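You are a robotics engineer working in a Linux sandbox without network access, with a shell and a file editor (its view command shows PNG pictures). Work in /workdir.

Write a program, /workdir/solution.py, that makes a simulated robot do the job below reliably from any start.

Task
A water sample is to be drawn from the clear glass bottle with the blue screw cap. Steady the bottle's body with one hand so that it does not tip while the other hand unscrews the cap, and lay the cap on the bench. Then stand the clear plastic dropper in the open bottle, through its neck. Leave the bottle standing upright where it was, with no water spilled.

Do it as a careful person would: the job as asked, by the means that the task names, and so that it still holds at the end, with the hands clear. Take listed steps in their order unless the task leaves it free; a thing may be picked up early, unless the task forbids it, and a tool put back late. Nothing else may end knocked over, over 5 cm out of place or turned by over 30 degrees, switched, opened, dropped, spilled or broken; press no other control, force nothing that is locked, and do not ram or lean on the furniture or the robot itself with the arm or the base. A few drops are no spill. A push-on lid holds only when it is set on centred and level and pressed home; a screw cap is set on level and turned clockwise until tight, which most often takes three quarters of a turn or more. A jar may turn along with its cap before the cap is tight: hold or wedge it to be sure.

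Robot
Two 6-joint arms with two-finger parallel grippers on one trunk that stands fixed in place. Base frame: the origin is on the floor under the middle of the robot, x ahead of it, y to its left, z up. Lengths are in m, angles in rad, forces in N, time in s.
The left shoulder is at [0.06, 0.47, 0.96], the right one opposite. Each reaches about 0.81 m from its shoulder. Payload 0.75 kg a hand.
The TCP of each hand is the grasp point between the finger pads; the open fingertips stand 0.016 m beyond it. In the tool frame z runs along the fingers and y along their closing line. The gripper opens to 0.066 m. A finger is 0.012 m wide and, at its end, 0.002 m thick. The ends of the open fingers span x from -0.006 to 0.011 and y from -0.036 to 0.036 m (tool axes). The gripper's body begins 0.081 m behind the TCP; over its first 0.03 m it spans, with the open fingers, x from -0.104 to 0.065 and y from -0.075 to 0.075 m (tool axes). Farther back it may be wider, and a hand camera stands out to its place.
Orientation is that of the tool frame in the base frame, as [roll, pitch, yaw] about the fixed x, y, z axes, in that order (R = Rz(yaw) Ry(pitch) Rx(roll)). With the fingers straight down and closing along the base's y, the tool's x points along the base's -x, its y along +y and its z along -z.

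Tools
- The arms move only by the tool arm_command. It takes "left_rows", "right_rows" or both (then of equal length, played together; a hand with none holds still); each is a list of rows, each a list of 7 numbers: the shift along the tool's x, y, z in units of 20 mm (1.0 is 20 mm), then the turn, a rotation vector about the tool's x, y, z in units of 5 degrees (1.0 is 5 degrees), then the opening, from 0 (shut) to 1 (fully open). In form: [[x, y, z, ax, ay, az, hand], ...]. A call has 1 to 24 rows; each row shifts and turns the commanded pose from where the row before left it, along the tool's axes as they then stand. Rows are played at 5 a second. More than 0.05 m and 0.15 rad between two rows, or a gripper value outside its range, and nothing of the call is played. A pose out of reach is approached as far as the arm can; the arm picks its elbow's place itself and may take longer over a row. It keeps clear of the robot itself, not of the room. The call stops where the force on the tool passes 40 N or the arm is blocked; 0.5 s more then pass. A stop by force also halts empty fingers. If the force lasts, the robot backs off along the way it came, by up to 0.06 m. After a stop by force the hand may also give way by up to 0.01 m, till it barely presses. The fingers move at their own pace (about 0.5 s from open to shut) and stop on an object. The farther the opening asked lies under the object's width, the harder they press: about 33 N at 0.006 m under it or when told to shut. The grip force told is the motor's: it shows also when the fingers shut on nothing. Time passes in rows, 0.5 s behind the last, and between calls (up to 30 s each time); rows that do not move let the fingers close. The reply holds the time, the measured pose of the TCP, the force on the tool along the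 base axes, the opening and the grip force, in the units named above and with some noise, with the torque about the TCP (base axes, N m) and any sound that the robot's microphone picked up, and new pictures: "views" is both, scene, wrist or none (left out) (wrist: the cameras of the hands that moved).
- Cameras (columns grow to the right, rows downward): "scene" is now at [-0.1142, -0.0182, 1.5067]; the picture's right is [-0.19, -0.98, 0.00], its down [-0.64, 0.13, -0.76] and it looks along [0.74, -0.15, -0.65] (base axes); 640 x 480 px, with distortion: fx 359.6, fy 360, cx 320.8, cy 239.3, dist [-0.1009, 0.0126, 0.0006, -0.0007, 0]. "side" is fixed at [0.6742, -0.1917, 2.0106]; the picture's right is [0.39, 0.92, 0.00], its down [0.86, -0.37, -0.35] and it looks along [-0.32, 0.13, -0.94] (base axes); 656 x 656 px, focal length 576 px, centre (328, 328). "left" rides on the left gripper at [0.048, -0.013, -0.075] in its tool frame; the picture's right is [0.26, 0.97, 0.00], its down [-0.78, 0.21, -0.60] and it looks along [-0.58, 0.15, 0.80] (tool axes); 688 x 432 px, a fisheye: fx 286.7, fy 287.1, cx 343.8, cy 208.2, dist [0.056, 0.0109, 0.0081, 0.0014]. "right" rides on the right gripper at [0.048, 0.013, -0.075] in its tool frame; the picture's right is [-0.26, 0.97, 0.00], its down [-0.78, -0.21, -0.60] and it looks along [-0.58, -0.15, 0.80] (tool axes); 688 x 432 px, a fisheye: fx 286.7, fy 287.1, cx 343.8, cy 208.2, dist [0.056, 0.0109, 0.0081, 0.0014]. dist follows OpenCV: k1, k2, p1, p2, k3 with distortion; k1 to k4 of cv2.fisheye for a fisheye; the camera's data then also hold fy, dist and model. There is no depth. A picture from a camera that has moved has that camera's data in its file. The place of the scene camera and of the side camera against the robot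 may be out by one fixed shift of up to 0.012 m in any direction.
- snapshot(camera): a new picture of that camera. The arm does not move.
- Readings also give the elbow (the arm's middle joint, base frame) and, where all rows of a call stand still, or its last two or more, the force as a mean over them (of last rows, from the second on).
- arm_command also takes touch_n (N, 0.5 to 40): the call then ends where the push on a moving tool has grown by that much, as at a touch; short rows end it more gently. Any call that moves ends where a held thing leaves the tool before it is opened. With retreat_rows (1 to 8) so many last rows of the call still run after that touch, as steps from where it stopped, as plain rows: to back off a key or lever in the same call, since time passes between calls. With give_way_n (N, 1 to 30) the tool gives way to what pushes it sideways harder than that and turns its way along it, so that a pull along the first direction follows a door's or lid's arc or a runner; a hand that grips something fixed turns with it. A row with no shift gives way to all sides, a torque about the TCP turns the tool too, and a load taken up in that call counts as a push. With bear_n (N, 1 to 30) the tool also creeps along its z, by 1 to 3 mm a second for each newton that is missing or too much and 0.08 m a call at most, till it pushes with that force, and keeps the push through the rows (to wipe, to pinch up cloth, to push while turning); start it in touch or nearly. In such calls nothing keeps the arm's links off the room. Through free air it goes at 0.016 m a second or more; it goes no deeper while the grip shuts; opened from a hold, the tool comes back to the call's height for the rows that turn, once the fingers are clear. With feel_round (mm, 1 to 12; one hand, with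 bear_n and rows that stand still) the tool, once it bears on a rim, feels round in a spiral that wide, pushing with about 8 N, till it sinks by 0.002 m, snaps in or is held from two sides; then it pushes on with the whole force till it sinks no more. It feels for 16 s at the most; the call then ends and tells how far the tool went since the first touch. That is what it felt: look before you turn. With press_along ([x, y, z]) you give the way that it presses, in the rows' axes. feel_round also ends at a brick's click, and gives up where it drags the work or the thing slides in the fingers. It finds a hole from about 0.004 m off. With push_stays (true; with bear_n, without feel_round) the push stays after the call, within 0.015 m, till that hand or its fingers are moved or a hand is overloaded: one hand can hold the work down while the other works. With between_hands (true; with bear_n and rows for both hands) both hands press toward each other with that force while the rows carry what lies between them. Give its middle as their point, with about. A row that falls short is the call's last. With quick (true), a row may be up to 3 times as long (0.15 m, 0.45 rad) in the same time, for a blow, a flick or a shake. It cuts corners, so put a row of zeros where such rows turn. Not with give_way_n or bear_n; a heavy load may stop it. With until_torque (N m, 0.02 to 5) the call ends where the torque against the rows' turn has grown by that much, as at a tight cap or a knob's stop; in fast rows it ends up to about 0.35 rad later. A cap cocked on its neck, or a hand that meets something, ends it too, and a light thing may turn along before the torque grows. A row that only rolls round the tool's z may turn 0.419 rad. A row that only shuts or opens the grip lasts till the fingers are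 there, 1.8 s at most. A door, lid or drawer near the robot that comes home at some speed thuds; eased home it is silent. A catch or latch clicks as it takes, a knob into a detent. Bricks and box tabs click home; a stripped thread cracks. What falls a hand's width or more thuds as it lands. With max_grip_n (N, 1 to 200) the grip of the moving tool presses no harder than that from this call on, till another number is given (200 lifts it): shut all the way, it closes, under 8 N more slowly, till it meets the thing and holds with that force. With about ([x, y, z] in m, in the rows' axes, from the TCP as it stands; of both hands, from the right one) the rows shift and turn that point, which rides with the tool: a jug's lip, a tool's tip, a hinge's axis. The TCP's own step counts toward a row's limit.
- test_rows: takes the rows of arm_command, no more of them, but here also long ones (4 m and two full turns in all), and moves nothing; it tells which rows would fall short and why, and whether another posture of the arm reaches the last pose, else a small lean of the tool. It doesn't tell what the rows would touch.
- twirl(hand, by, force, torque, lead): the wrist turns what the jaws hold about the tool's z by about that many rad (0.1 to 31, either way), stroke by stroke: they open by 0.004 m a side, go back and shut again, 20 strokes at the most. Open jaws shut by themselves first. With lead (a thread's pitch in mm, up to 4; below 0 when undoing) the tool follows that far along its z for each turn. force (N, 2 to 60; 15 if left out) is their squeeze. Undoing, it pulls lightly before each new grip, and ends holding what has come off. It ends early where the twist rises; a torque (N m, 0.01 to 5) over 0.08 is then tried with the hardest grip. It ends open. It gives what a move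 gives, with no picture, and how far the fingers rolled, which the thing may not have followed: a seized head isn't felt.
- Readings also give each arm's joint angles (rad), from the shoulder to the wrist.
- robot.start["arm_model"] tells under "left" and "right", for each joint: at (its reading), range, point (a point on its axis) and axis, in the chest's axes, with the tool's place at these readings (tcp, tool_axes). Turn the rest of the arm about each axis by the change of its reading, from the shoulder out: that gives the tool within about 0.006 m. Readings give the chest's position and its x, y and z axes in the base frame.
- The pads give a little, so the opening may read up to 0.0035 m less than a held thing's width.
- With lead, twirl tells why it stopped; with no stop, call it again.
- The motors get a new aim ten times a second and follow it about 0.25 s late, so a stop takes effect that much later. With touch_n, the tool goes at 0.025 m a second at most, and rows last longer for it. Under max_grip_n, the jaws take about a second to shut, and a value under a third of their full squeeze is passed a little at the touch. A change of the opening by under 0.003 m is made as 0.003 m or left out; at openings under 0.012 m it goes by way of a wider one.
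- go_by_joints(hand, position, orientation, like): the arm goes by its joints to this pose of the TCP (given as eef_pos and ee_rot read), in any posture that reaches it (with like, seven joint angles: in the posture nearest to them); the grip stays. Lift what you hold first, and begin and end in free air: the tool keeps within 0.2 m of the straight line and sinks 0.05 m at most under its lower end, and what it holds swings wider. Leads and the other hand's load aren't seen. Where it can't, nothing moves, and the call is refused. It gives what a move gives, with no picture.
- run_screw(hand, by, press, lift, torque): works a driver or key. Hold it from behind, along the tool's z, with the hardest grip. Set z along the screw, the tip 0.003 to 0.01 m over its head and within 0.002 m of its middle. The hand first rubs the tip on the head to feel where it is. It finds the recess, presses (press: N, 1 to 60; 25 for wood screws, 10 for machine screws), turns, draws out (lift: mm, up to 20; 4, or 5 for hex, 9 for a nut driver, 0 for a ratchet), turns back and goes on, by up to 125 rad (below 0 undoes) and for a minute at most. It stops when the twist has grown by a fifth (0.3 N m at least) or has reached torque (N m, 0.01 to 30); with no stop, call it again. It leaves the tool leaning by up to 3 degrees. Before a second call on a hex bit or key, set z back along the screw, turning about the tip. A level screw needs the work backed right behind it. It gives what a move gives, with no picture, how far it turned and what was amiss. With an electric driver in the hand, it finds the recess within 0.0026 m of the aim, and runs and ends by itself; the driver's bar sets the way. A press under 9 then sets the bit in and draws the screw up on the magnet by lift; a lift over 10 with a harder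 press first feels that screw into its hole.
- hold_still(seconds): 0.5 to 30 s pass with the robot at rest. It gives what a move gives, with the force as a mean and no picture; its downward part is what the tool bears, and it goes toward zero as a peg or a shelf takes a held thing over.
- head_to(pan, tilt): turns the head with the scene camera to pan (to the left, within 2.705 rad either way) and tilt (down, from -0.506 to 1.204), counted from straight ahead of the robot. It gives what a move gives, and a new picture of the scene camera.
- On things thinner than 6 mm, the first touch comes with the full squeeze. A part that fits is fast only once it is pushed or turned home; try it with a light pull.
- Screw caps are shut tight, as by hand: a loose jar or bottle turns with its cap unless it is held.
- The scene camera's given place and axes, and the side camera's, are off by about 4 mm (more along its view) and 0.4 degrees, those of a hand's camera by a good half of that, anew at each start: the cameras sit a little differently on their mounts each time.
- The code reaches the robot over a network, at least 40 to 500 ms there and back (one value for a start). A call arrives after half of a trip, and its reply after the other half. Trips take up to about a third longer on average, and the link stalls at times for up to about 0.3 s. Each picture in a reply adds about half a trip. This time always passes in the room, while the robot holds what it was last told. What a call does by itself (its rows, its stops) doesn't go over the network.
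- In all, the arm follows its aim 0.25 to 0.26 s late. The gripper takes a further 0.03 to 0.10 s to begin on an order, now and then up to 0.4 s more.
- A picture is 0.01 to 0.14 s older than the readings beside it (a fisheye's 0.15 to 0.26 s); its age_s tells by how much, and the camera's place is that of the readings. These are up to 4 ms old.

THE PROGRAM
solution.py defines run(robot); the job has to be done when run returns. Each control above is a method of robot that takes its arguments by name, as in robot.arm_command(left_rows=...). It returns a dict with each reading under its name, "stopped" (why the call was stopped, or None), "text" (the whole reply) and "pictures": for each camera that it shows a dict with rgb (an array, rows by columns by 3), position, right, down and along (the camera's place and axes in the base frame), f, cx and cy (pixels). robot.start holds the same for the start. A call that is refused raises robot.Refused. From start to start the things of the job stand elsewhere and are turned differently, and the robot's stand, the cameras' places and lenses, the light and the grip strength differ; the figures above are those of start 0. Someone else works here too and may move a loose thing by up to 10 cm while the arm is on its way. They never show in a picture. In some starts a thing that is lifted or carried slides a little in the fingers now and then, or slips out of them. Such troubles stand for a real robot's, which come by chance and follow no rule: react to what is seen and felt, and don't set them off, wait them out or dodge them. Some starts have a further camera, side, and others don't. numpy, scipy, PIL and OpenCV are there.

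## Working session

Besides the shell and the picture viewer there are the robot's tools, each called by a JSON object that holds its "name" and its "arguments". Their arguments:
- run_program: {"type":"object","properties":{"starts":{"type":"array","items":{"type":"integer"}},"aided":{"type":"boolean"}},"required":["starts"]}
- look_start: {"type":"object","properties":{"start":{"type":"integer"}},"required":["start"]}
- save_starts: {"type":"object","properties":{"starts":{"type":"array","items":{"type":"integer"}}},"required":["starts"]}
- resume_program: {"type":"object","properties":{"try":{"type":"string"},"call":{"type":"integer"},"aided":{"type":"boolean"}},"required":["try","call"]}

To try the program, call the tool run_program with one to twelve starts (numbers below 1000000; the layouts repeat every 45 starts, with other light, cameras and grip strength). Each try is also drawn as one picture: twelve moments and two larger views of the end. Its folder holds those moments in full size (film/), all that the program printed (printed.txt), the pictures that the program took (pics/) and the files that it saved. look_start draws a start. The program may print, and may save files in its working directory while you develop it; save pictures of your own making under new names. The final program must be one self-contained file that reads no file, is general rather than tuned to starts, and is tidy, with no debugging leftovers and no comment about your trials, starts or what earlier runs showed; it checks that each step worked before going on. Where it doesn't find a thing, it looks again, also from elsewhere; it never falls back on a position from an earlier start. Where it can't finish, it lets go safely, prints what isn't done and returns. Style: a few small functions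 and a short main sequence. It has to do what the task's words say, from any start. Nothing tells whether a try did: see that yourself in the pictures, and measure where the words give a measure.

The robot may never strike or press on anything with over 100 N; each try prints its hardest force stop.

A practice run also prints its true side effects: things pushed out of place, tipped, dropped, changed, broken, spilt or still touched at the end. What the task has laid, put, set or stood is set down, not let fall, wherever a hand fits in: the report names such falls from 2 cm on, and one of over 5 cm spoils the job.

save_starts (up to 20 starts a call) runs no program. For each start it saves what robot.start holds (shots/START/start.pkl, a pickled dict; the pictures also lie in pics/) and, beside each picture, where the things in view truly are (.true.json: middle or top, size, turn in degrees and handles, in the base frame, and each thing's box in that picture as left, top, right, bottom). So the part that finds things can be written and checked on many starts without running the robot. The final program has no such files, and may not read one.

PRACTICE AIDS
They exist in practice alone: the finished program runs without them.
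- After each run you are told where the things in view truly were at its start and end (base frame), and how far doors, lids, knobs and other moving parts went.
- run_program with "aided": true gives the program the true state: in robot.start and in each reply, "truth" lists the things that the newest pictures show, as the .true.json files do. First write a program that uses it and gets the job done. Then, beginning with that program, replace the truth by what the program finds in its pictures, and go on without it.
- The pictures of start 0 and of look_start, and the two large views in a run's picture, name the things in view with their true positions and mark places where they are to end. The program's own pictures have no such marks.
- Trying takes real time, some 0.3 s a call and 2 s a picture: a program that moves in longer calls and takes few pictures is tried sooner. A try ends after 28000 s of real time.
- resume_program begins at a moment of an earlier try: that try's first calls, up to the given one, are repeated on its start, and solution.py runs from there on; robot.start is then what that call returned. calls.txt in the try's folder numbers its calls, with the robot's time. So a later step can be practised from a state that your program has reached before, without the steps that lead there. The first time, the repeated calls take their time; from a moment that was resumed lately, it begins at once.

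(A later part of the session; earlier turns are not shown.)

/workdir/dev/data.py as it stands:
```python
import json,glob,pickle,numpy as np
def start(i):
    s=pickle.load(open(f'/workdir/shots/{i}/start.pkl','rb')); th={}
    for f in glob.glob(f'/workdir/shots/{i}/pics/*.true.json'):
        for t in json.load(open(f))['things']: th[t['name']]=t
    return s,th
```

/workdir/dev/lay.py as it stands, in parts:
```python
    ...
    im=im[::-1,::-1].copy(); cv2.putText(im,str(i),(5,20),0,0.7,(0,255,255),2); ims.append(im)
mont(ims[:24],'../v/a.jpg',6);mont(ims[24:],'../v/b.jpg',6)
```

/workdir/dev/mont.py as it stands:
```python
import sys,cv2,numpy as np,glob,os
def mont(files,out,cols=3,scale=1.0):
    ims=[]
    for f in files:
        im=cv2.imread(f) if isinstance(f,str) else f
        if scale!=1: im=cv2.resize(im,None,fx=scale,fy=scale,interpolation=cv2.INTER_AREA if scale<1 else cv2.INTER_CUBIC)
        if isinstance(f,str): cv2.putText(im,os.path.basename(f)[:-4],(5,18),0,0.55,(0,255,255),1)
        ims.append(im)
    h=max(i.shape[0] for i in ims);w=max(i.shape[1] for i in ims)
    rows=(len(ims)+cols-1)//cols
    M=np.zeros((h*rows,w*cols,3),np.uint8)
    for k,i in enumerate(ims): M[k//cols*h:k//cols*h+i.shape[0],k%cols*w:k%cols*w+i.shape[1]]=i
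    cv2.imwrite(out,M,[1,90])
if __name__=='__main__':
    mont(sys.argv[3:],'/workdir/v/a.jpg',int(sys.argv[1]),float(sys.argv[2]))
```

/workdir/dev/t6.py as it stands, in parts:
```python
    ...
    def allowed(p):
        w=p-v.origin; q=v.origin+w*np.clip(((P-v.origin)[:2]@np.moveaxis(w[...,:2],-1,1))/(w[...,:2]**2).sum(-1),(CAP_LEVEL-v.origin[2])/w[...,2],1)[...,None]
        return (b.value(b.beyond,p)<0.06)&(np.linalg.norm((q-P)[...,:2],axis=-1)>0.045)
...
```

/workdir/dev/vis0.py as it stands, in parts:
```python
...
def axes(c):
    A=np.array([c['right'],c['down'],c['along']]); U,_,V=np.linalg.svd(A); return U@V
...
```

View /workdir/v/a.jpg

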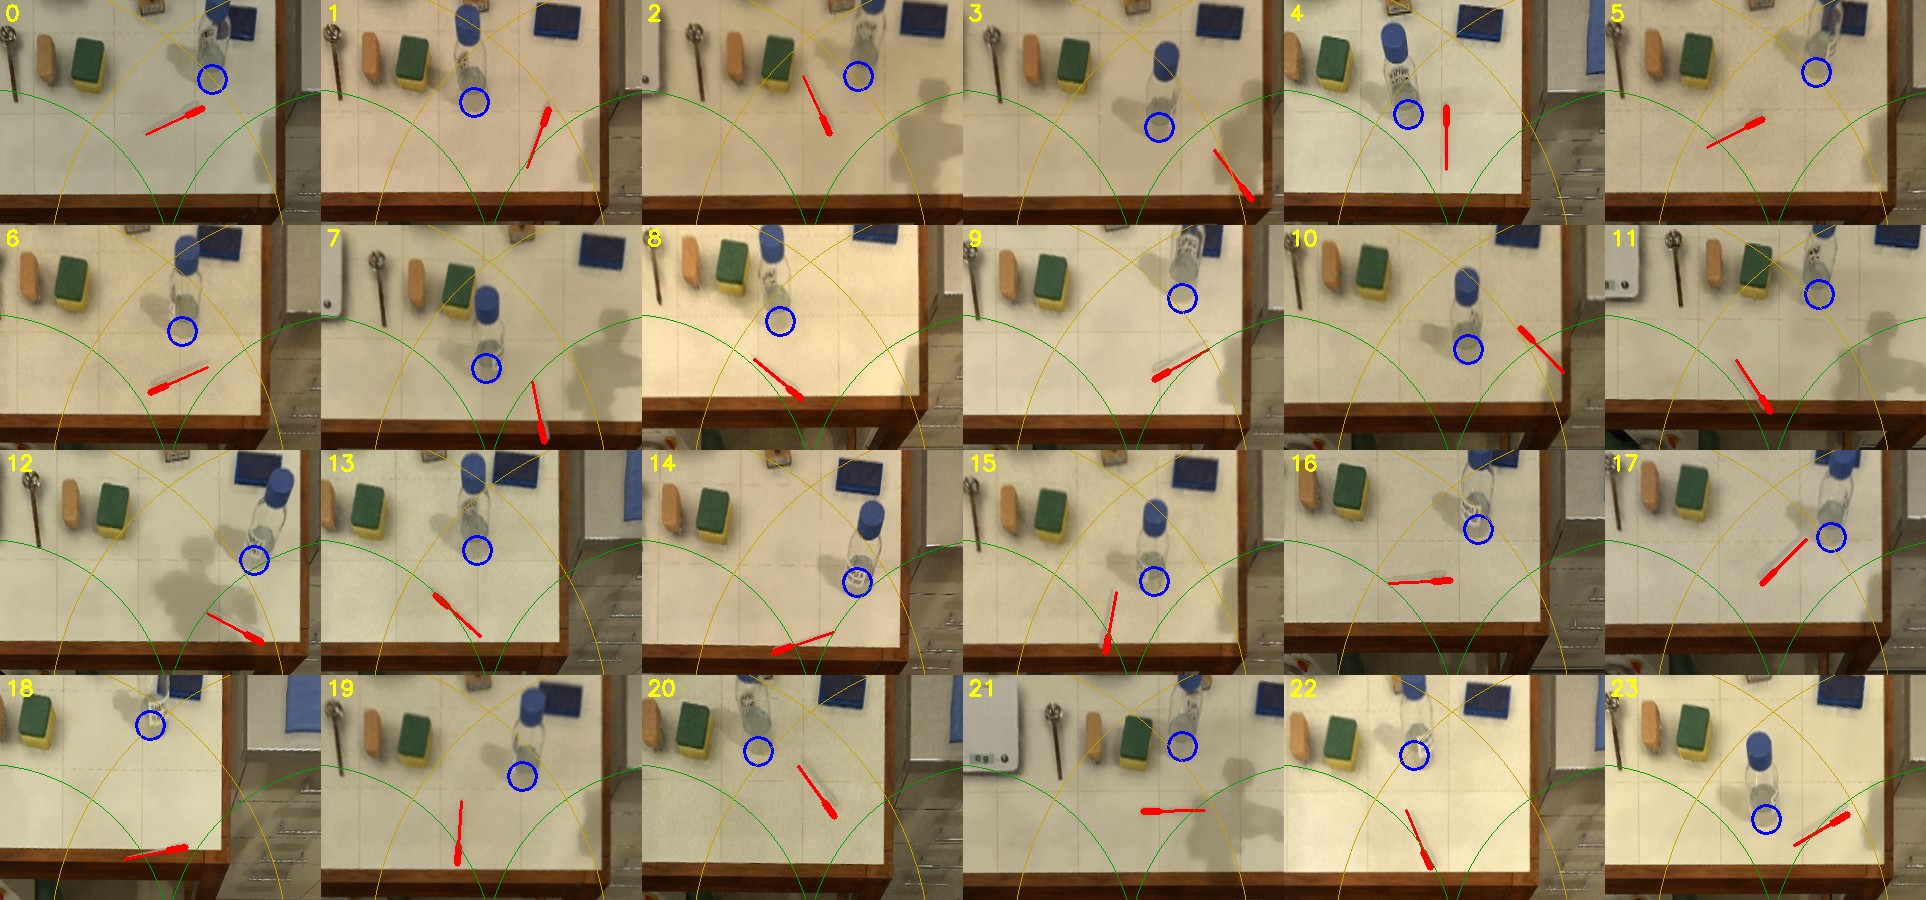

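View /workdir/v/b.jpg

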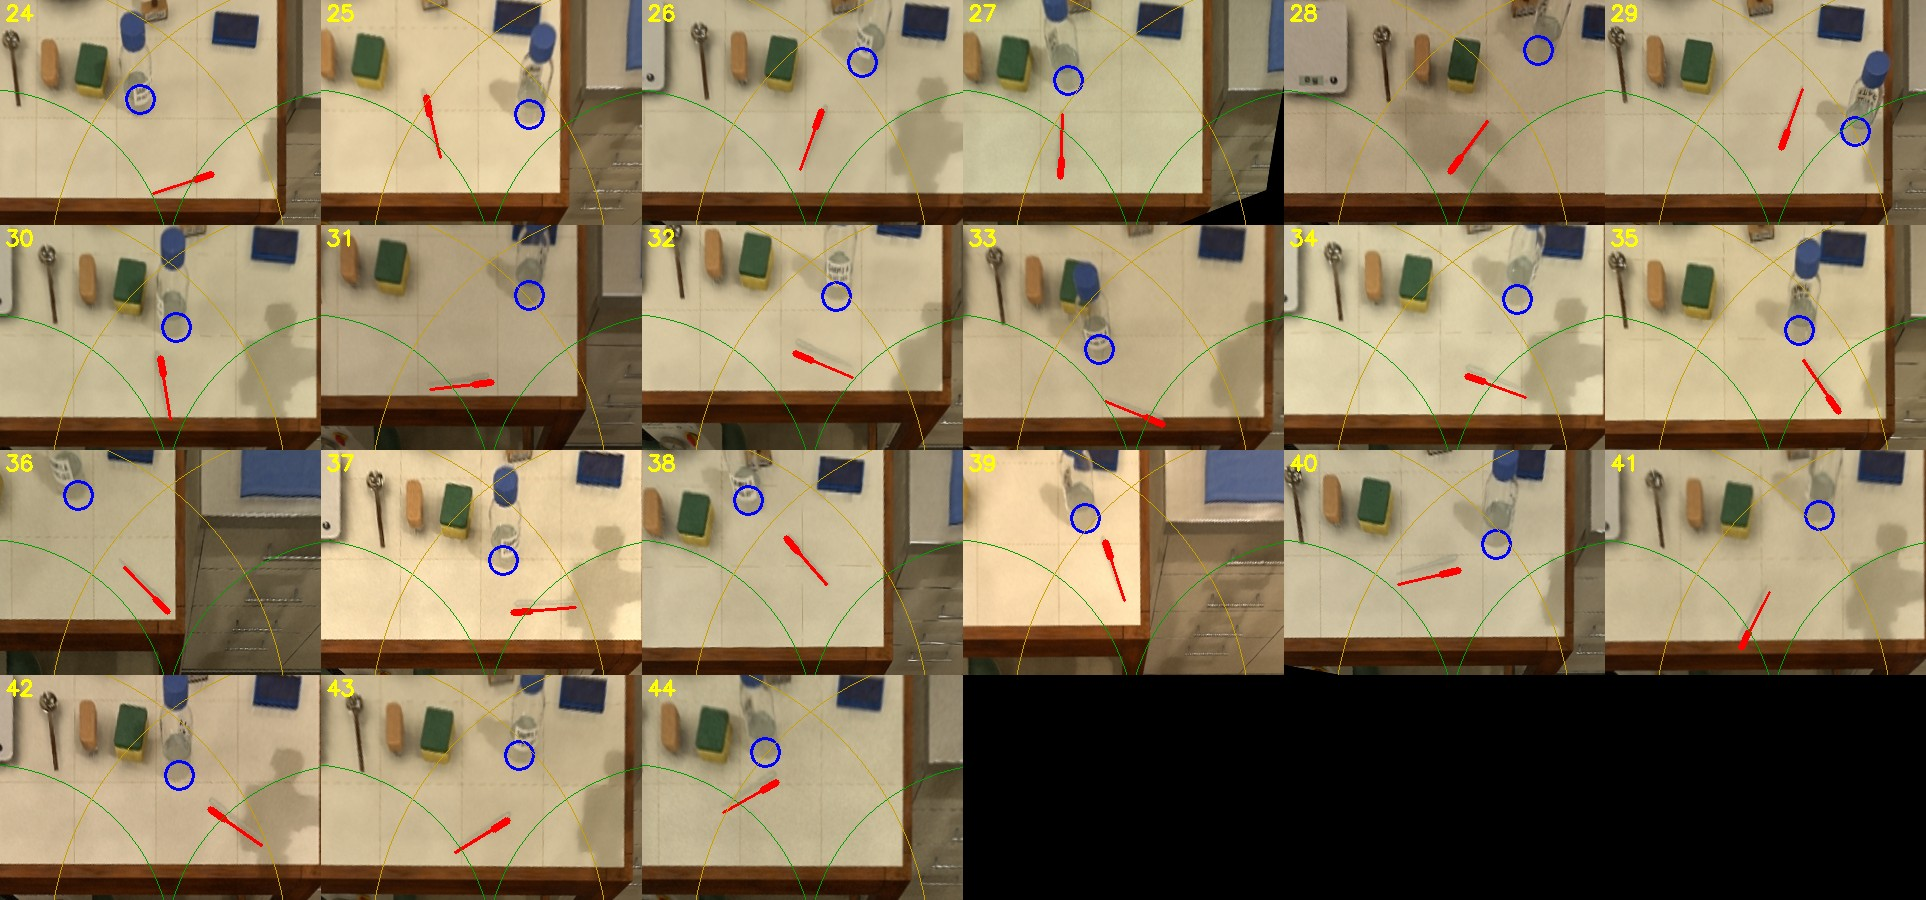

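```bash
cd /workdir/dev; cp motion.py motion_old.py; cp vision.py vision_old.py
cat > head.py <<'E'
import cv2
import numpy as np
from scipy.ndimage import map_coordinates
from scipy.optimize import least_squares, minimize
from scipy.spatial.transform import Rotation

UP = np.array([0.0, 0.0, 1.0])
BENCH = 0.910
BOTTLE_RADIUS, MOUTH_LEVEL = 0.035, BENCH + 0.136
CAP_RADIUS, CAP_HEIGHT, CAP_LEVEL = 0.0235, 0.026, BENCH + 0.129
DROPPER_LEVEL = BENCH + 0.0065
DROPPER_SHAPE = np.array([[-77.5, 0], [-75.5, 3.5], [-72, 5.5], [-66, 6.5], [-40, 6.5], [-31, 3.8], [25, 3.7],
                          [77.5, 1.8]]) * 1e-3

UPPER_ARM, ELBOW_KINK, FOREARM, HAND = np.hypot(0.05955, 0.3), np.arctan2(0.05955, 0.3), 0.3, 0.2
JOINT_LOW = np.array([-3.0, -1.7, 0.40, -2.97, -1.75, -2.97])
JOINT_HIGH = np.array([3.0, 1.15, 2.7, 2.97, 2.12, 2.97])
STICTION = np.array([2.5, 19.0, 7.0, 1.5, 3.5, 3.0]) * 1e-3
FULL_OPENING = 0.066


class Failure(Exception):
    pass


def rot(axis, angle):
    c, s = np.cos(angle), np.sin(angle)
    return np.array({"x": [[1, 0, 0], [0, c, -s], [0, s, c]],
                     "y": [[c, 0, s], [0, 1, 0], [-s, 0, c]],
                     "z": [[c, -s, 0], [s, c, 0], [0, 0, 1]]}[axis], float)


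def rotvec(matrix):
    return Rotation.from_matrix(matrix).as_rotvec()


def matrix(vector):
    return Rotation.from_rotvec(vector).as_matrix()


def level(azimuth):
    return np.stack([np.cos(azimuth), np.sin(azimuth), 0 * azimuth], -1)


def aim(azimuth, pitch, roll=0.0):
    return rot("z", azimuth) @ rot("y", pitch + np.pi / 2) @ rot("z", roll)


def at_height(point, z):
    return np.array([point[0], point[1], z])


def apart(a, b):
    return np.linalg.norm((np.asarray(a) - b)[..., :2], axis=-1)


def grid(centre, reach, step):
    reach = np.broadcast_to(reach, 2)
    xs, ys = (c + np.arange(-round(r / step), round(r / step) + 1) * step for c, r in zip(centre, reach))
    return np.stack(np.meshgrid(xs, ys, [centre[2]], indexing="ij"), -1)[:, :, 0]


def blur(image, sigma):
    return cv2.GaussianBlur(image, (0, 0), sigma)


E
cat > vision.py <<'E'
class View:
    def __init__(self, picture):
        self.rgb = picture["rgb"].astype(np.float32)
        self.origin = np.array(picture["position"], float)
        self.axes = Rotation.from_matrix([picture[k] for k in ("right", "down", "along")]).as_matrix()
        self.focal = np.array([picture["f"], picture.get("fy", picture["f"])])
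        self.centre = np.array([picture["cx"], picture["cy"]])
        self.dist = np.array(picture.get("dist", np.zeros(5)), float)
        self.fisheye = picture.get("model") == "fisheye"
        self.grey = self.rgb.mean(2)
        white = np.median(self.rgb[self.grey >= np.percentile(self.grey, 65)], axis=0)
        self.colour = (self.rgb + 6) / (white + 6)
        smooth = blur(self.colour, 1.2)
        black = (smooth.max(2) < 0.42) & (np.ptp(smooth, axis=2) < 0.09)
        self.black = cv2.morphologyEx(black.astype(np.uint8), cv2.MORPH_OPEN, np.ones((7, 7)))

    def project(self, points):
        x, y, z = np.moveaxis((points - self.origin) @ self.axes.T, -1, 0)
        k = self.dist
        if self.fisheye:
            r = np.hypot(x, y) + 1e-12
            t = np.arctan2(r, z)
            gain = t * np.polyval([*k[3::-1], 1], t * t) / r
            flat = x * gain, y * gain
        else:
            x, y = x / np.maximum(z, 1e-3), y / np.maximum(z, 1e-3)
            r2 = x * x + y * y
            gain = np.polyval([k[4], k[1], k[0], 1], np.minimum(r2, 2))
            flat = (x * gain + 2 * k[2] * x * y + k[3] * (r2 + 2 * x * x),
                    y * gain + 2 * k[3] * x * y + k[2] * (r2 + 2 * y * y))
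        return np.stack(flat, -1) * self.focal + self.centre

    def rays(self, pixels):
        flat = (pixels - self.centre) / self.focal
        r = t = np.linalg.norm(flat, axis=-1, keepdims=True) + 1e-12
        for _ in range(12):
            t = (t + r / np.polyval([*self.dist[3::-1], 1], t * t)) / 2
        return np.concatenate([flat / r * np.sin(t), np.cos(t)], -1) @ self.axes

    def sample(self, image, points, outside=0.0):
        uv = self.project(points).astype(np.float32)
        return cv2.remap(image, uv[..., 0], uv[..., 1], cv2.INTER_LINEAR, borderValue=outside)

    def blueness(self):
        c = blur(self.colour, 0.7)
        return (c[..., 2] - c[..., 0]) / (c[..., 2] + c[..., 0])

    def tint(self):
        c = np.log(self.colour)
        return c[..., 2] - c[..., 0] - 0.3 * np.maximum(c.mean(2), -0.4)

    def behind_bottle(self, points, bottle):
        ray = points - self.origin
        nearest = ray[..., :2] @ (bottle - self.origin)[:2] / (ray[..., :2] ** 2).sum(-1)
        share = np.clip(nearest, np.clip((CAP_LEVEL - self.origin[2]) / ray[..., 2], 0, 1), 1)
        return apart(self.origin + ray * share[..., None], bottle) < BOTTLE_RADIUS + 0.01

    def straight_edges(self):
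        log = blur(np.log(self.grey + 10), 1.0)
        gx, gy = cv2.Scharr(log, -1, 1, 0), cv2.Scharr(log, -1, 0, 1)
        xx, xy, yy = blur(gx * gx, 4), blur(gx * gy, 4), blur(gy * gy, 4)
        coherence = np.hypot(xx - yy, 2 * xy) / (xx + yy + 1e-9)
        free = cv2.erode(1 - self.black, np.ones((23, 23)), borderValue=0) > 0
        use = free & (coherence > 0.6) & (gx * gx + gy * gy > xx + yy)
        pixels, across = np.argwhere(use)[:, ::-1], np.arctan2(2 * xy, xx - yy)[use] / 2
        rays = self.rays(pixels)
        normals = np.cross(rays, self.rays(pixels + level(across + np.pi / 2)[:, :2]))
        return rays, normals / np.linalg.norm(normals, axis=1, keepdims=True), coherence[use] ** 2

    def misalignment(self, turn):
        """The rotation that makes the straight edges in the picture run along the room's axes."""
        rays, normals, trust = self.straight_edges()
        each = np.arange(len(rays))
        for spread in np.radians(np.r_[np.geomspace(5, 0.8, 20), [0.8] * 5]):
            n, lever = normals @ turn.T, np.sqrt(1.00001 - (rays @ turn.T) ** 2)
            axis = np.abs(n / lever).argmin(1)
            miss, J = (n / lever)[each, axis], np.cross(n, np.eye(3)[axis]) / lever[each, axis, None]
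            weighted = J.T * trust / (1 + (miss / spread) ** 2) ** 2
            turn = matrix(-np.linalg.solve(weighted @ J + 0.1 * np.eye(3), weighted @ miss)) @ turn
        return turn


class Bench:
    STEP = 0.004

    def __init__(self, view, bottle):
        self.points = grid([0.48, 0, BENCH], [0.32, 0.6], self.STEP)
        colour = view.sample(blur(view.colour, 0.8), self.points)
        tile = (colour.min(2) > 0.5) & (np.ptp(colour, axis=2) < 0.16)
        tile = cv2.morphologyEx(tile.astype(np.uint8), cv2.MORPH_OPEN, np.ones((5, 5)))
        labels = cv2.connectedComponents(tile, connectivity=4)[1]
        around = (apart(self.points, bottle) < 0.15) & (labels > 0)
        tile = (labels == np.bincount(labels[around], minlength=2).argmax()).astype(np.uint8)
        top = cv2.fillConvexPoly(np.zeros_like(tile), cv2.convexHull(cv2.findNonZero(tile)), 1)
        tile |= top & view.behind_bottle(self.points, bottle)
        self.beyond = cv2.distanceTransform(1 - top, cv2.DIST_L2, 5) * self.STEP
        self.room = cv2.distanceTransform(np.pad(tile, 1), cv2.DIST_L2, 5)[1:-1, 1:-1] * self.STEP

    def value(self, field, points):
        index = (points[..., :2] - self.points[0, 0, :2]) / self.STEP
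        return map_coordinates(field, np.moveaxis(np.atleast_2d(index), -1, 0), order=1, mode="nearest")


def cap_outline(view, centre, count):
    """Offsets from the cap's middle to evenly spaced points of its silhouette."""
    ring = level(np.linspace(0, 2 * np.pi, 48, endpoint=False)) * CAP_RADIUS
    rims = np.vstack([ring * 0.985 + UP * CAP_HEIGHT / 2, ring - UP * CAP_HEIGHT / 2])
    uv = view.project(centre + rims)
    hull = cv2.convexHull(uv.astype(np.float32), returnPoints=False)[:, 0]
    hull = np.r_[hull, hull[0]]
    run = np.r_[0, np.cumsum(np.linalg.norm(np.diff(uv[hull], axis=0), axis=1))]
    even = np.linspace(0, run[-1], count, endpoint=False)
    return np.stack([np.interp(even, run, rims[hull, i]) for i in range(3)], 1)


def spot_cap(view, centre, reach):
    points = grid(centre, reach, 0.004).reshape(-1, 1, 3)
    blue = np.clip(view.blueness() / 0.25, 0, 1)
    outline = cap_outline(view, centre, 32)
    inner = view.sample(blue, points + np.vstack([outline * 0.8, outline[::4] * 0.4])).mean(1)
    score = inner - 0.7 * view.sample(blue, points + outline * 1.25).mean(1)
    return points[score.argmax(), 0] if score.max() > 0.45 else None


def fit_cap(view, centre):
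    blue, each = view.blueness(), np.arange(80)
    for reach in (0.5, 0.35, 0.2, 0.12, 0.08, 0.08):
        outline = cap_outline(view, centre, 80)
        uv = view.project(centre + outline)
        outward = (np.roll(uv, -1, 0) - np.roll(uv, 1, 0))[:, ::-1] * [1, -1]
        outward /= np.linalg.norm(outward, axis=1, keepdims=True)
        span = max(3, 2 * reach * apart(uv, uv.mean(0)).mean())
        probes = uv[:, None] + np.arange(-span, span, 0.25)[:, None] * outward[:, None]
        profile = map_coordinates(blue, probes.T[::-1], order=1, mode="nearest").T
        drop = profile[:, :-8] - profile[:, 8:]
        edge, clear = probes[each, drop.argmax(1) + 4], drop.max(1) > 0.1
        if clear.sum() < 20:
            return None
        fit = least_squares(lambda c: ((view.project(c + outline) - edge) * outward).sum(1)[clear], centre,
                            loss="cauchy", f_scale=max(0.4, 0.075 * span), x_scale=0.001)
        centre = fit.x
    return centre if (np.abs(fit.fun) < 1.2).sum() > 32 else None


def dropper_edge():
    s = np.linspace(DROPPER_SHAPE[0, 0], DROPPER_SHAPE[-1, 0], 156)
    edge = np.stack([s, np.interp(s, *DROPPER_SHAPE.T)], 1)
    along = np.gradient(edge, axis=0)
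    inward = np.stack([along[:, 1], -along[:, 0]], 1) / 0.155
    ends = np.r_[np.linspace(-0.115, -0.085, 30), np.linspace(0.085, 0.115, 30)]
    return (np.vstack([edge, np.stack([ends, np.where(ends < 0, 0.0055, 0.003)], 1)]),
            np.vstack([inward, np.tile([0, 0.5 / 60], (60, 1))]))


def spot_dropper(view, centre, reach, step, allowed=None, dbg=None):
    points = grid(centre, np.add(reach, 0.12), step)
    tint = blur(view.sample(view.tint(), points), max(0.0013 / step, 0.9))
    slope = np.stack(np.gradient(tint, step * 1e3), -1)
    hidden = view.sample(cv2.dilate(view.black, np.ones((5, 5))), points, 1)
    seen = cv2.dilate(hidden, np.ones((7, 7))) == 0
    if allowed is not None:
        seen &= allowed(points)
    slope = (slope / (np.linalg.norm(slope, axis=2, keepdims=True) + 0.004) * seen[..., None]).astype(np.float32)
    edge, inward = dropper_edge()
    half = int(0.12 / step)
    found = []
    for angle in np.radians(np.arange(0, 360, 3)):
        sides = []
        for mirror in ([1, 1], [1, -1]):
            turn = rot("z", angle)[:2, :2]
            kernel = np.zeros((2 * half + 1, 2 * half + 1, 2), np.float32)
            i, j = np.round(edge * mirror @ turn.T / step + half).astype(int).T
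            np.add.at(kernel, (i, j), inward * mirror @ turn.T)
            sides.append(cv2.matchTemplate(slope, kernel, cv2.TM_CCORR))
        score = np.minimum(*sides)
        i, j = np.unravel_index(score.argmax(), score.shape)
        found.append((score[i, j], angle, *points[i + half, j + half, :2]))
    found = np.array(found)
    best = found[found[:, 0].argmax()]
    if dbg is not None: dbg.append((found, tint, seen))
    return best


E
cat > t7.py <<'E'
import sys,time
exec(open('head.py').read()); exec(open('vision.py').read())
from data import *
for i in range(45):
    s,th=start(i); v=View(s['pictures']['scene']); d=th['dropper']; B=np.array(th['lab bottle']['centre'])
    t=time.time()
    P=spot_cap(v,np.array([0.52,0,CAP_LEVEL]),[0.24,0.36])
    b=Bench(v,P); dbg=[]
    r=spot_dropper(v,[0.43,0,DROPPER_LEVEL],[0.17,0.34],0.002,lambda p:(b.value(b.beyond,p)<0.05)&~v.behind_bottle(p,P),dbg); f=dbg[0][0]
    far=f[np.hypot(f[:,2]-d['centre'][0],f[:,3]-d['centre'][1])>0.06,0].max()
    print(i,np.round((P-B)[:2]*1e3),'| %.2f %.2f'%(r[0],far),np.round((r[2:]-d['centre'][:2])*1e3),'%.0f'%((np.degrees(r[1])-d['yaw']+180)%360-180),'t %.1f'%(time.time()-t))
E
python3 t7.py
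```

```text
0 [ 5. 10.] | 0.53 0.49 [4. 9.] 2 t 1.9
1 [10.  2.] | 0.62 0.44 [10.  2.] 2 t 1.9
2 [15. -9.] | 0.50 0.48 [ 1. -7.] 0 t 2.1
3 [6. 3.] | 0.67 0.58 [6. 3.] 2 t 1.9
4 [6. 3.] | 0.57 0.46 [5. 4.] 3 t 2.0
5 [23. -5.] | 0.53 0.44 [10.  4.] 3 t 1.9
6 [18. -4.] | 0.56 0.56 [-113.  270.] 162 t 1.9
7 [ 1. -7.] | 0.65 0.53 [-1. -8.] 1 t 2.0
8 [11.  6.] | 0.80 0.80 [-78. -21.] -137 t 2.1
9 [26.  4.] | 0.53 0.48 [17.  6.] -2 t 1.9
10 [-3.  7.] | 0.82 0.82 [-163.  272.] 43 t 1.9
11 [ 1. 10.] | 0.78 0.78 [-68.  50.] -121 t 2.0
12 [12. -5.] | 0.63 0.63 [263. 479.] 124 t 2.0
13 [14.  5.] | 0.58 0.49 [12. 11.] 0 t 2.2
14 [-6.  1.] | 0.70 0.49 [ 1. -8.] -4 t 2.1
15 [ 8. 10.] | 0.65 0.43 [ 4. 11.] -1 t 1.9
16 [13. 10.] | 0.66 0.66 [-135.   91.] 0 t 1.8
17 [21.  1.] | 0.74 0.74 [-189.  313.] 132 t 1.9
18 [-3. -8.] | 0.90 0.73 [  3. -10.] 1 t 1.9
19 [ 5. -6.] | 0.53 0.44 [ 2. -1.] -2 t 2.1
20 [30. -2.] | 0.64 0.64 [-207.  307.] 60 t 2.0
21 [2. 7.] | 0.60 0.60 [135. 276.] -85 t 2.0
22 [  0. -14.] | 0.65 0.43 [ -7. -13.] -1 t 2.0
23 [20.  7.] | 0.55 0.51 [17.  2.] 3 t 2.4
24 [-8.  6.] | 0.71 0.47 [-14.  15.] -177 t 2.1
25 [13.  0.] | 0.58 0.39 [8. 5.] -1 t 2.3
26 [ 10. -14.] | 0.59 0.59 [159. 251.] 26 t 2.3
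27 [12.  3.] | 0.59 0.40 [8. 2.] -1 t 2.2
28 [ 6. -9.] | 0.59 0.59 [171. 194.] 40 t 2.1
29 [7. 2.] | 0.62 0.46 [-1.  3.] 2 t 2.4
30 [12. 11.] | 0.65 0.65 [226. 267.] -3 t 2.6
31 [10.  4.] | 0.74 0.74 [-53. 176.] 0 t 2.8
32 [26. -2.] | 0.81 0.81 [-97. 110.] 26 t 2.6
33 [14.  3.] | 0.79 0.62 [ 6. -4.] 1 t 2.7
34 [25.  3.] | 0.53 0.49 [15.  5.] -1 t 2.6
35 [ 7. -3.] | 0.53 0.44 [-3. -5.] -1 t 2.4
36 [29. 16.] | 0.86 0.86 [-110.  133.] 43 t 2.4
37 [16. -0.] | 0.63 0.63 [-99. 463.] -13 t 2.1
38 [ 0. -2.] | 0.55 0.47 [-4. -6.] -2 t 2.1
39 [6. 8.] | 0.86 0.86 [-172.  268.] 75 t 2.1
40 [30.  1.] | 0.70 0.70 [-183.  223.] 164 t 2.1
41 [22.  4.] | 0.53 0.51 [16.  4.] 0 t 2.1
42 [25.  8.] | 0.72 0.72 [204. 441.] -49 t 2.1
43 [ 20. -10.] | 0.53 0.53 [221. 290.] 62 t 2.5
44 [20.  3.] | 0.46 0.46 [  69. -433.] -144 t 2.3
```

```bash
cd /workdir/dev; cat > t8.py <<'E'
import sys,time
exec(open('head.py').read()); exec(open('vision.py').read())
from data import *
from mont import mont
ims=[]
for i in [8,18,32,42,44,11]:
    s,th=start(i); v=View(s['pictures']['scene']); d=th['dropper']; B=np.array(th['lab bottle']['centre'])
    pts=grid([0.43,0.05,DROPPER_LEVEL],[0.2,0.3],0.001)
    ims.append(v.sample(v.rgb,pts)[::-1,::-1,::-1].astype(np.uint8))
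    t=blur(v.sample(v.tint(),pts),1.8)[::-1,::-1]
    ims.append(np.repeat(np.clip(170+np.sign(t)*np.sqrt(np.abs(t))*150,0,255)[...,None],3,2).astype(np.uint8))
mont(ims,'../v/a.jpg',4,0.8)
E
python3 t8.py
```

```text
(no output)
```

View /workdir/v/a.jpg

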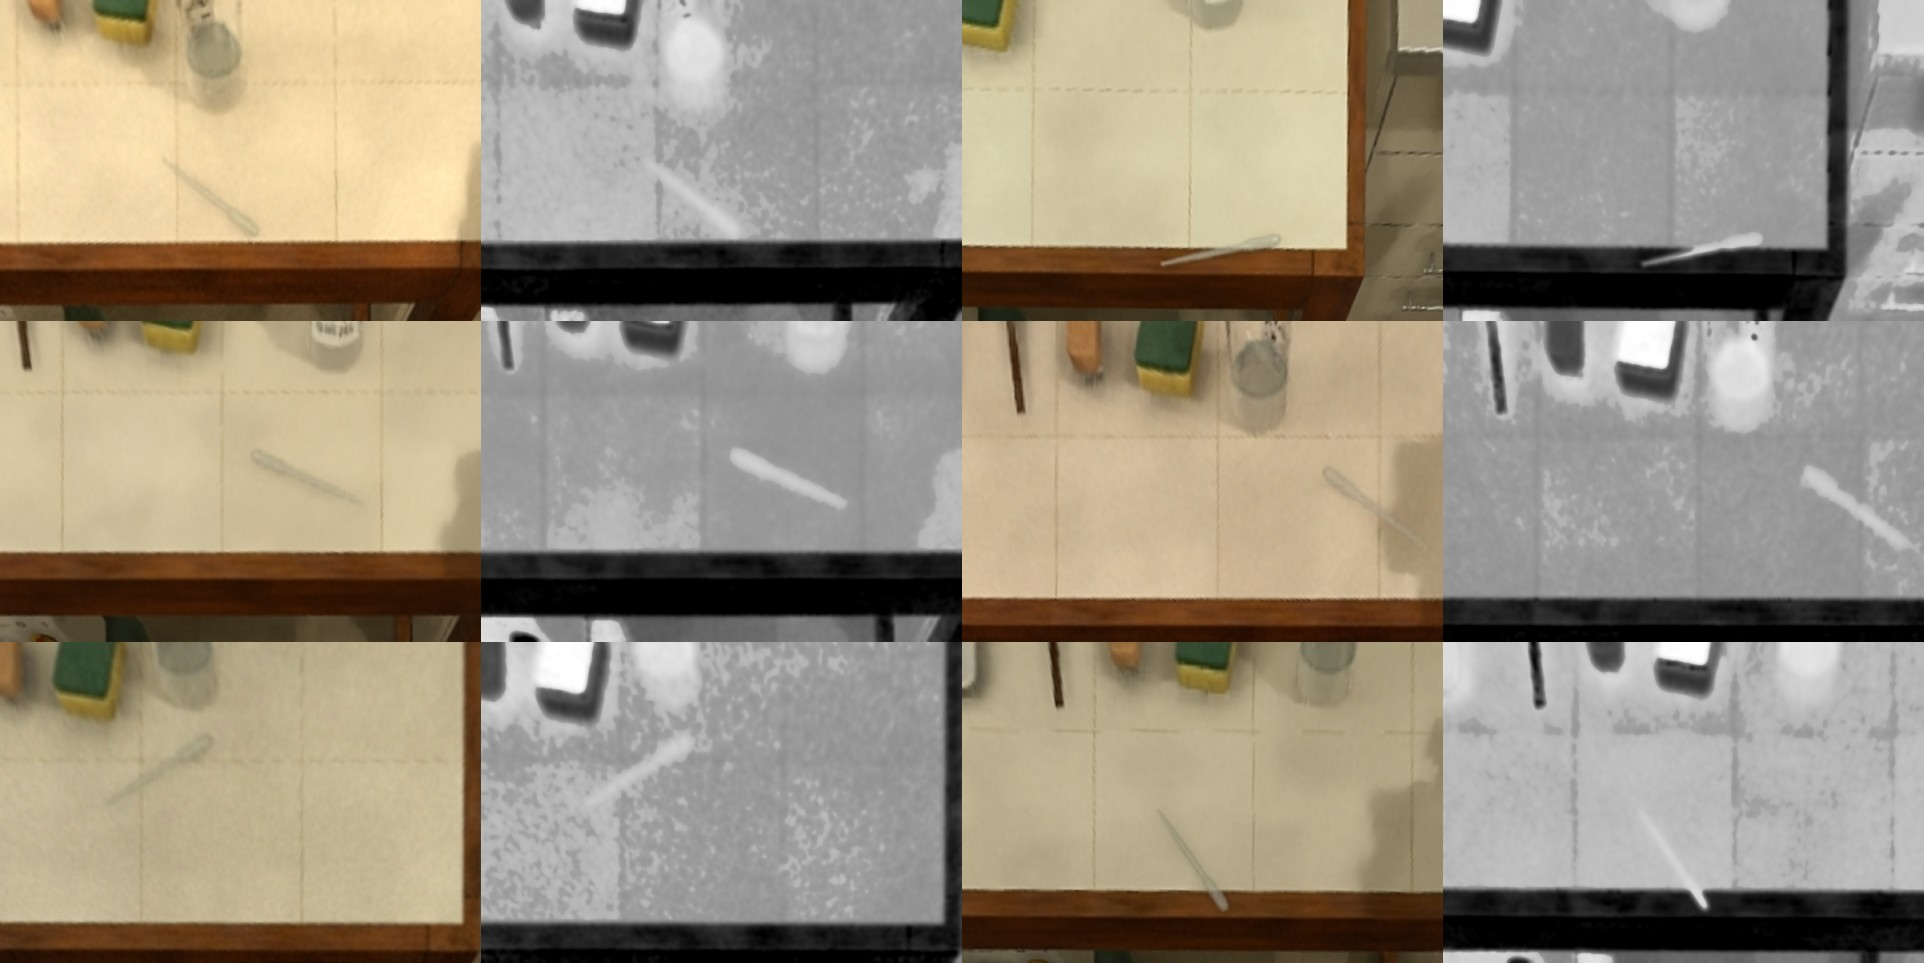

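```bash
cd /workdir/dev; python3 - <<'E'
s=open('vision.py').read()
a=s.index("    inward = np.stack([along[:, 1]"); b=s.index("def spot_dropper")
s=s[:a]+"    return edge, np.stack([along[:, 1], -along[:, 0]], 1) / 0.155\n\n\n"+s[b:]
s=s.replace("np.add(reach, 0.12)","np.add(reach, 0.08)").replace("int(0.12 / step)","int(0.08 / step)")
s=s.replace("return c[..., 2] - c[..., 0] - 0.3 * np.maximum(c.mean(2), -0.4)","return np.maximum(c[..., 2] - c[..., 0] - 0.3 * np.maximum(c.mean(2), -0.4), -0.5)")
open('vision.py','w').write(s)
E
python3 t7.py
```

```text
0 [ 5. 10.] | 0.54 0.38 [ 2. 11.] 2 t 1.5
1 [10.  2.] | 0.61 0.35 [14.  0.] 2 t 1.5
2 [15. -9.] | 0.46 0.43 [ 7. -5.] 3 t 1.6
3 [6. 3.] | 0.60 0.38 [-2. -3.] 2 t 1.4
4 [6. 3.] | 0.61 0.37 [7. 4.] 0 t 1.5
5 [23. -5.] | 0.53 0.35 [12.  0.] 3 t 1.5
6 [18. -4.] | 0.51 0.40 [15. -2.] -3 t 1.5
7 [ 1. -7.] | 0.63 0.48 [-3. -8.] 1 t 1.4
8 [11.  6.] | 0.54 0.31 [10.  9.] 1 t 1.5
9 [26.  4.] | 0.53 0.35 [19.  2.] -2 t 1.6
10 [-3.  7.] | 0.49 0.32 [-1.  6.] -2 t 1.5
11 [ 1. 10.] | 0.65 0.30 [-2. 12.] -1 t 1.6
12 [12. -5.] | 0.56 0.44 [ 9. -1.] 1 t 1.6
13 [14.  5.] | 0.61 0.38 [12. 11.] 0 t 1.7
14 [-6.  1.] | 0.65 0.34 [-3.  4.] -1 t 1.5
15 [ 8. 10.] | 0.60 0.31 [ 6. 11.] -1 t 1.4
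16 [13. 10.] | 0.53 0.35 [ 7. 15.] 3 t 1.4
17 [21.  1.] | 0.54 0.32 [9. 9.] 0 t 1.3
18 [-3. -8.] | 0.77 0.34 [ 1. -4.] 1 t 1.4
19 [ 5. -6.] | 0.52 0.33 [ 2. -1.] -2 t 1.5
20 [30. -2.] | 0.56 0.36 [ 13. -11.] 0 t 1.5
21 [2. 7.] | 0.50 0.50 [-3.  6.] -1 t 1.4
22 [  0. -14.] | 0.62 0.27 [ -3. -13.] 2 t 1.4
23 [20.  7.] | 0.54 0.34 [17.  2.] 3 t 1.3
24 [-8.  6.] | 0.63 0.33 [-8.  5.] 3 t 1.4
25 [13.  0.] | 0.60 0.33 [18.  7.] -1 t 1.3
26 [ 10. -14.] | 0.58 0.44 [ 11. -13.] 2 t 1.4
27 [12.  3.] | 0.58 0.33 [4. 4.] -1 t 1.3
28 [ 6. -9.] | 0.57 0.54 [ 5. -8.] -2 t 1.5
29 [7. 2.] | 0.60 0.38 [3. 3.] -1 t 1.4
30 [12. 11.] | 0.64 0.44 [8. 9.] 0 t 1.5
31 [10.  4.] | 0.53 0.30 [9. 6.] 0 t 1.8
32 [26. -2.] | 0.54 0.33 [23.  0.] -1 t 1.5
33 [14.  3.] | 0.59 0.41 [8. 0.] 1 t 1.4
34 [25.  3.] | 0.52 0.40 [17.  9.] -1 t 1.6
35 [ 7. -3.] | 0.55 0.37 [ 5. -1.] 2 t 1.6
36 [29. 16.] | 0.56 0.41 [14.  9.] 1 t 1.4
37 [16. -0.] | 0.56 0.45 [13. -1.] -1 t 1.5
38 [ 0. -2.] | 0.53 0.40 [-2. -4.] -2 t 1.4
39 [6. 8.] | 0.58 0.43 [10.  8.] 0 t 1.6
40 [30.  1.] | 0.50 0.34 [23.  1.] 2 t 1.5
41 [22.  4.] | 0.56 0.39 [8. 8.] 0 t 1.3
42 [25.  8.] | 0.50 0.49 [14.  1.] -1 t 1.4
43 [ 20. -10.] | 0.53 0.40 [13. -8.] 2 t 1.4
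44 [20.  3.] | 0.45 0.33 [13.  3.] 3 t 2.2
```

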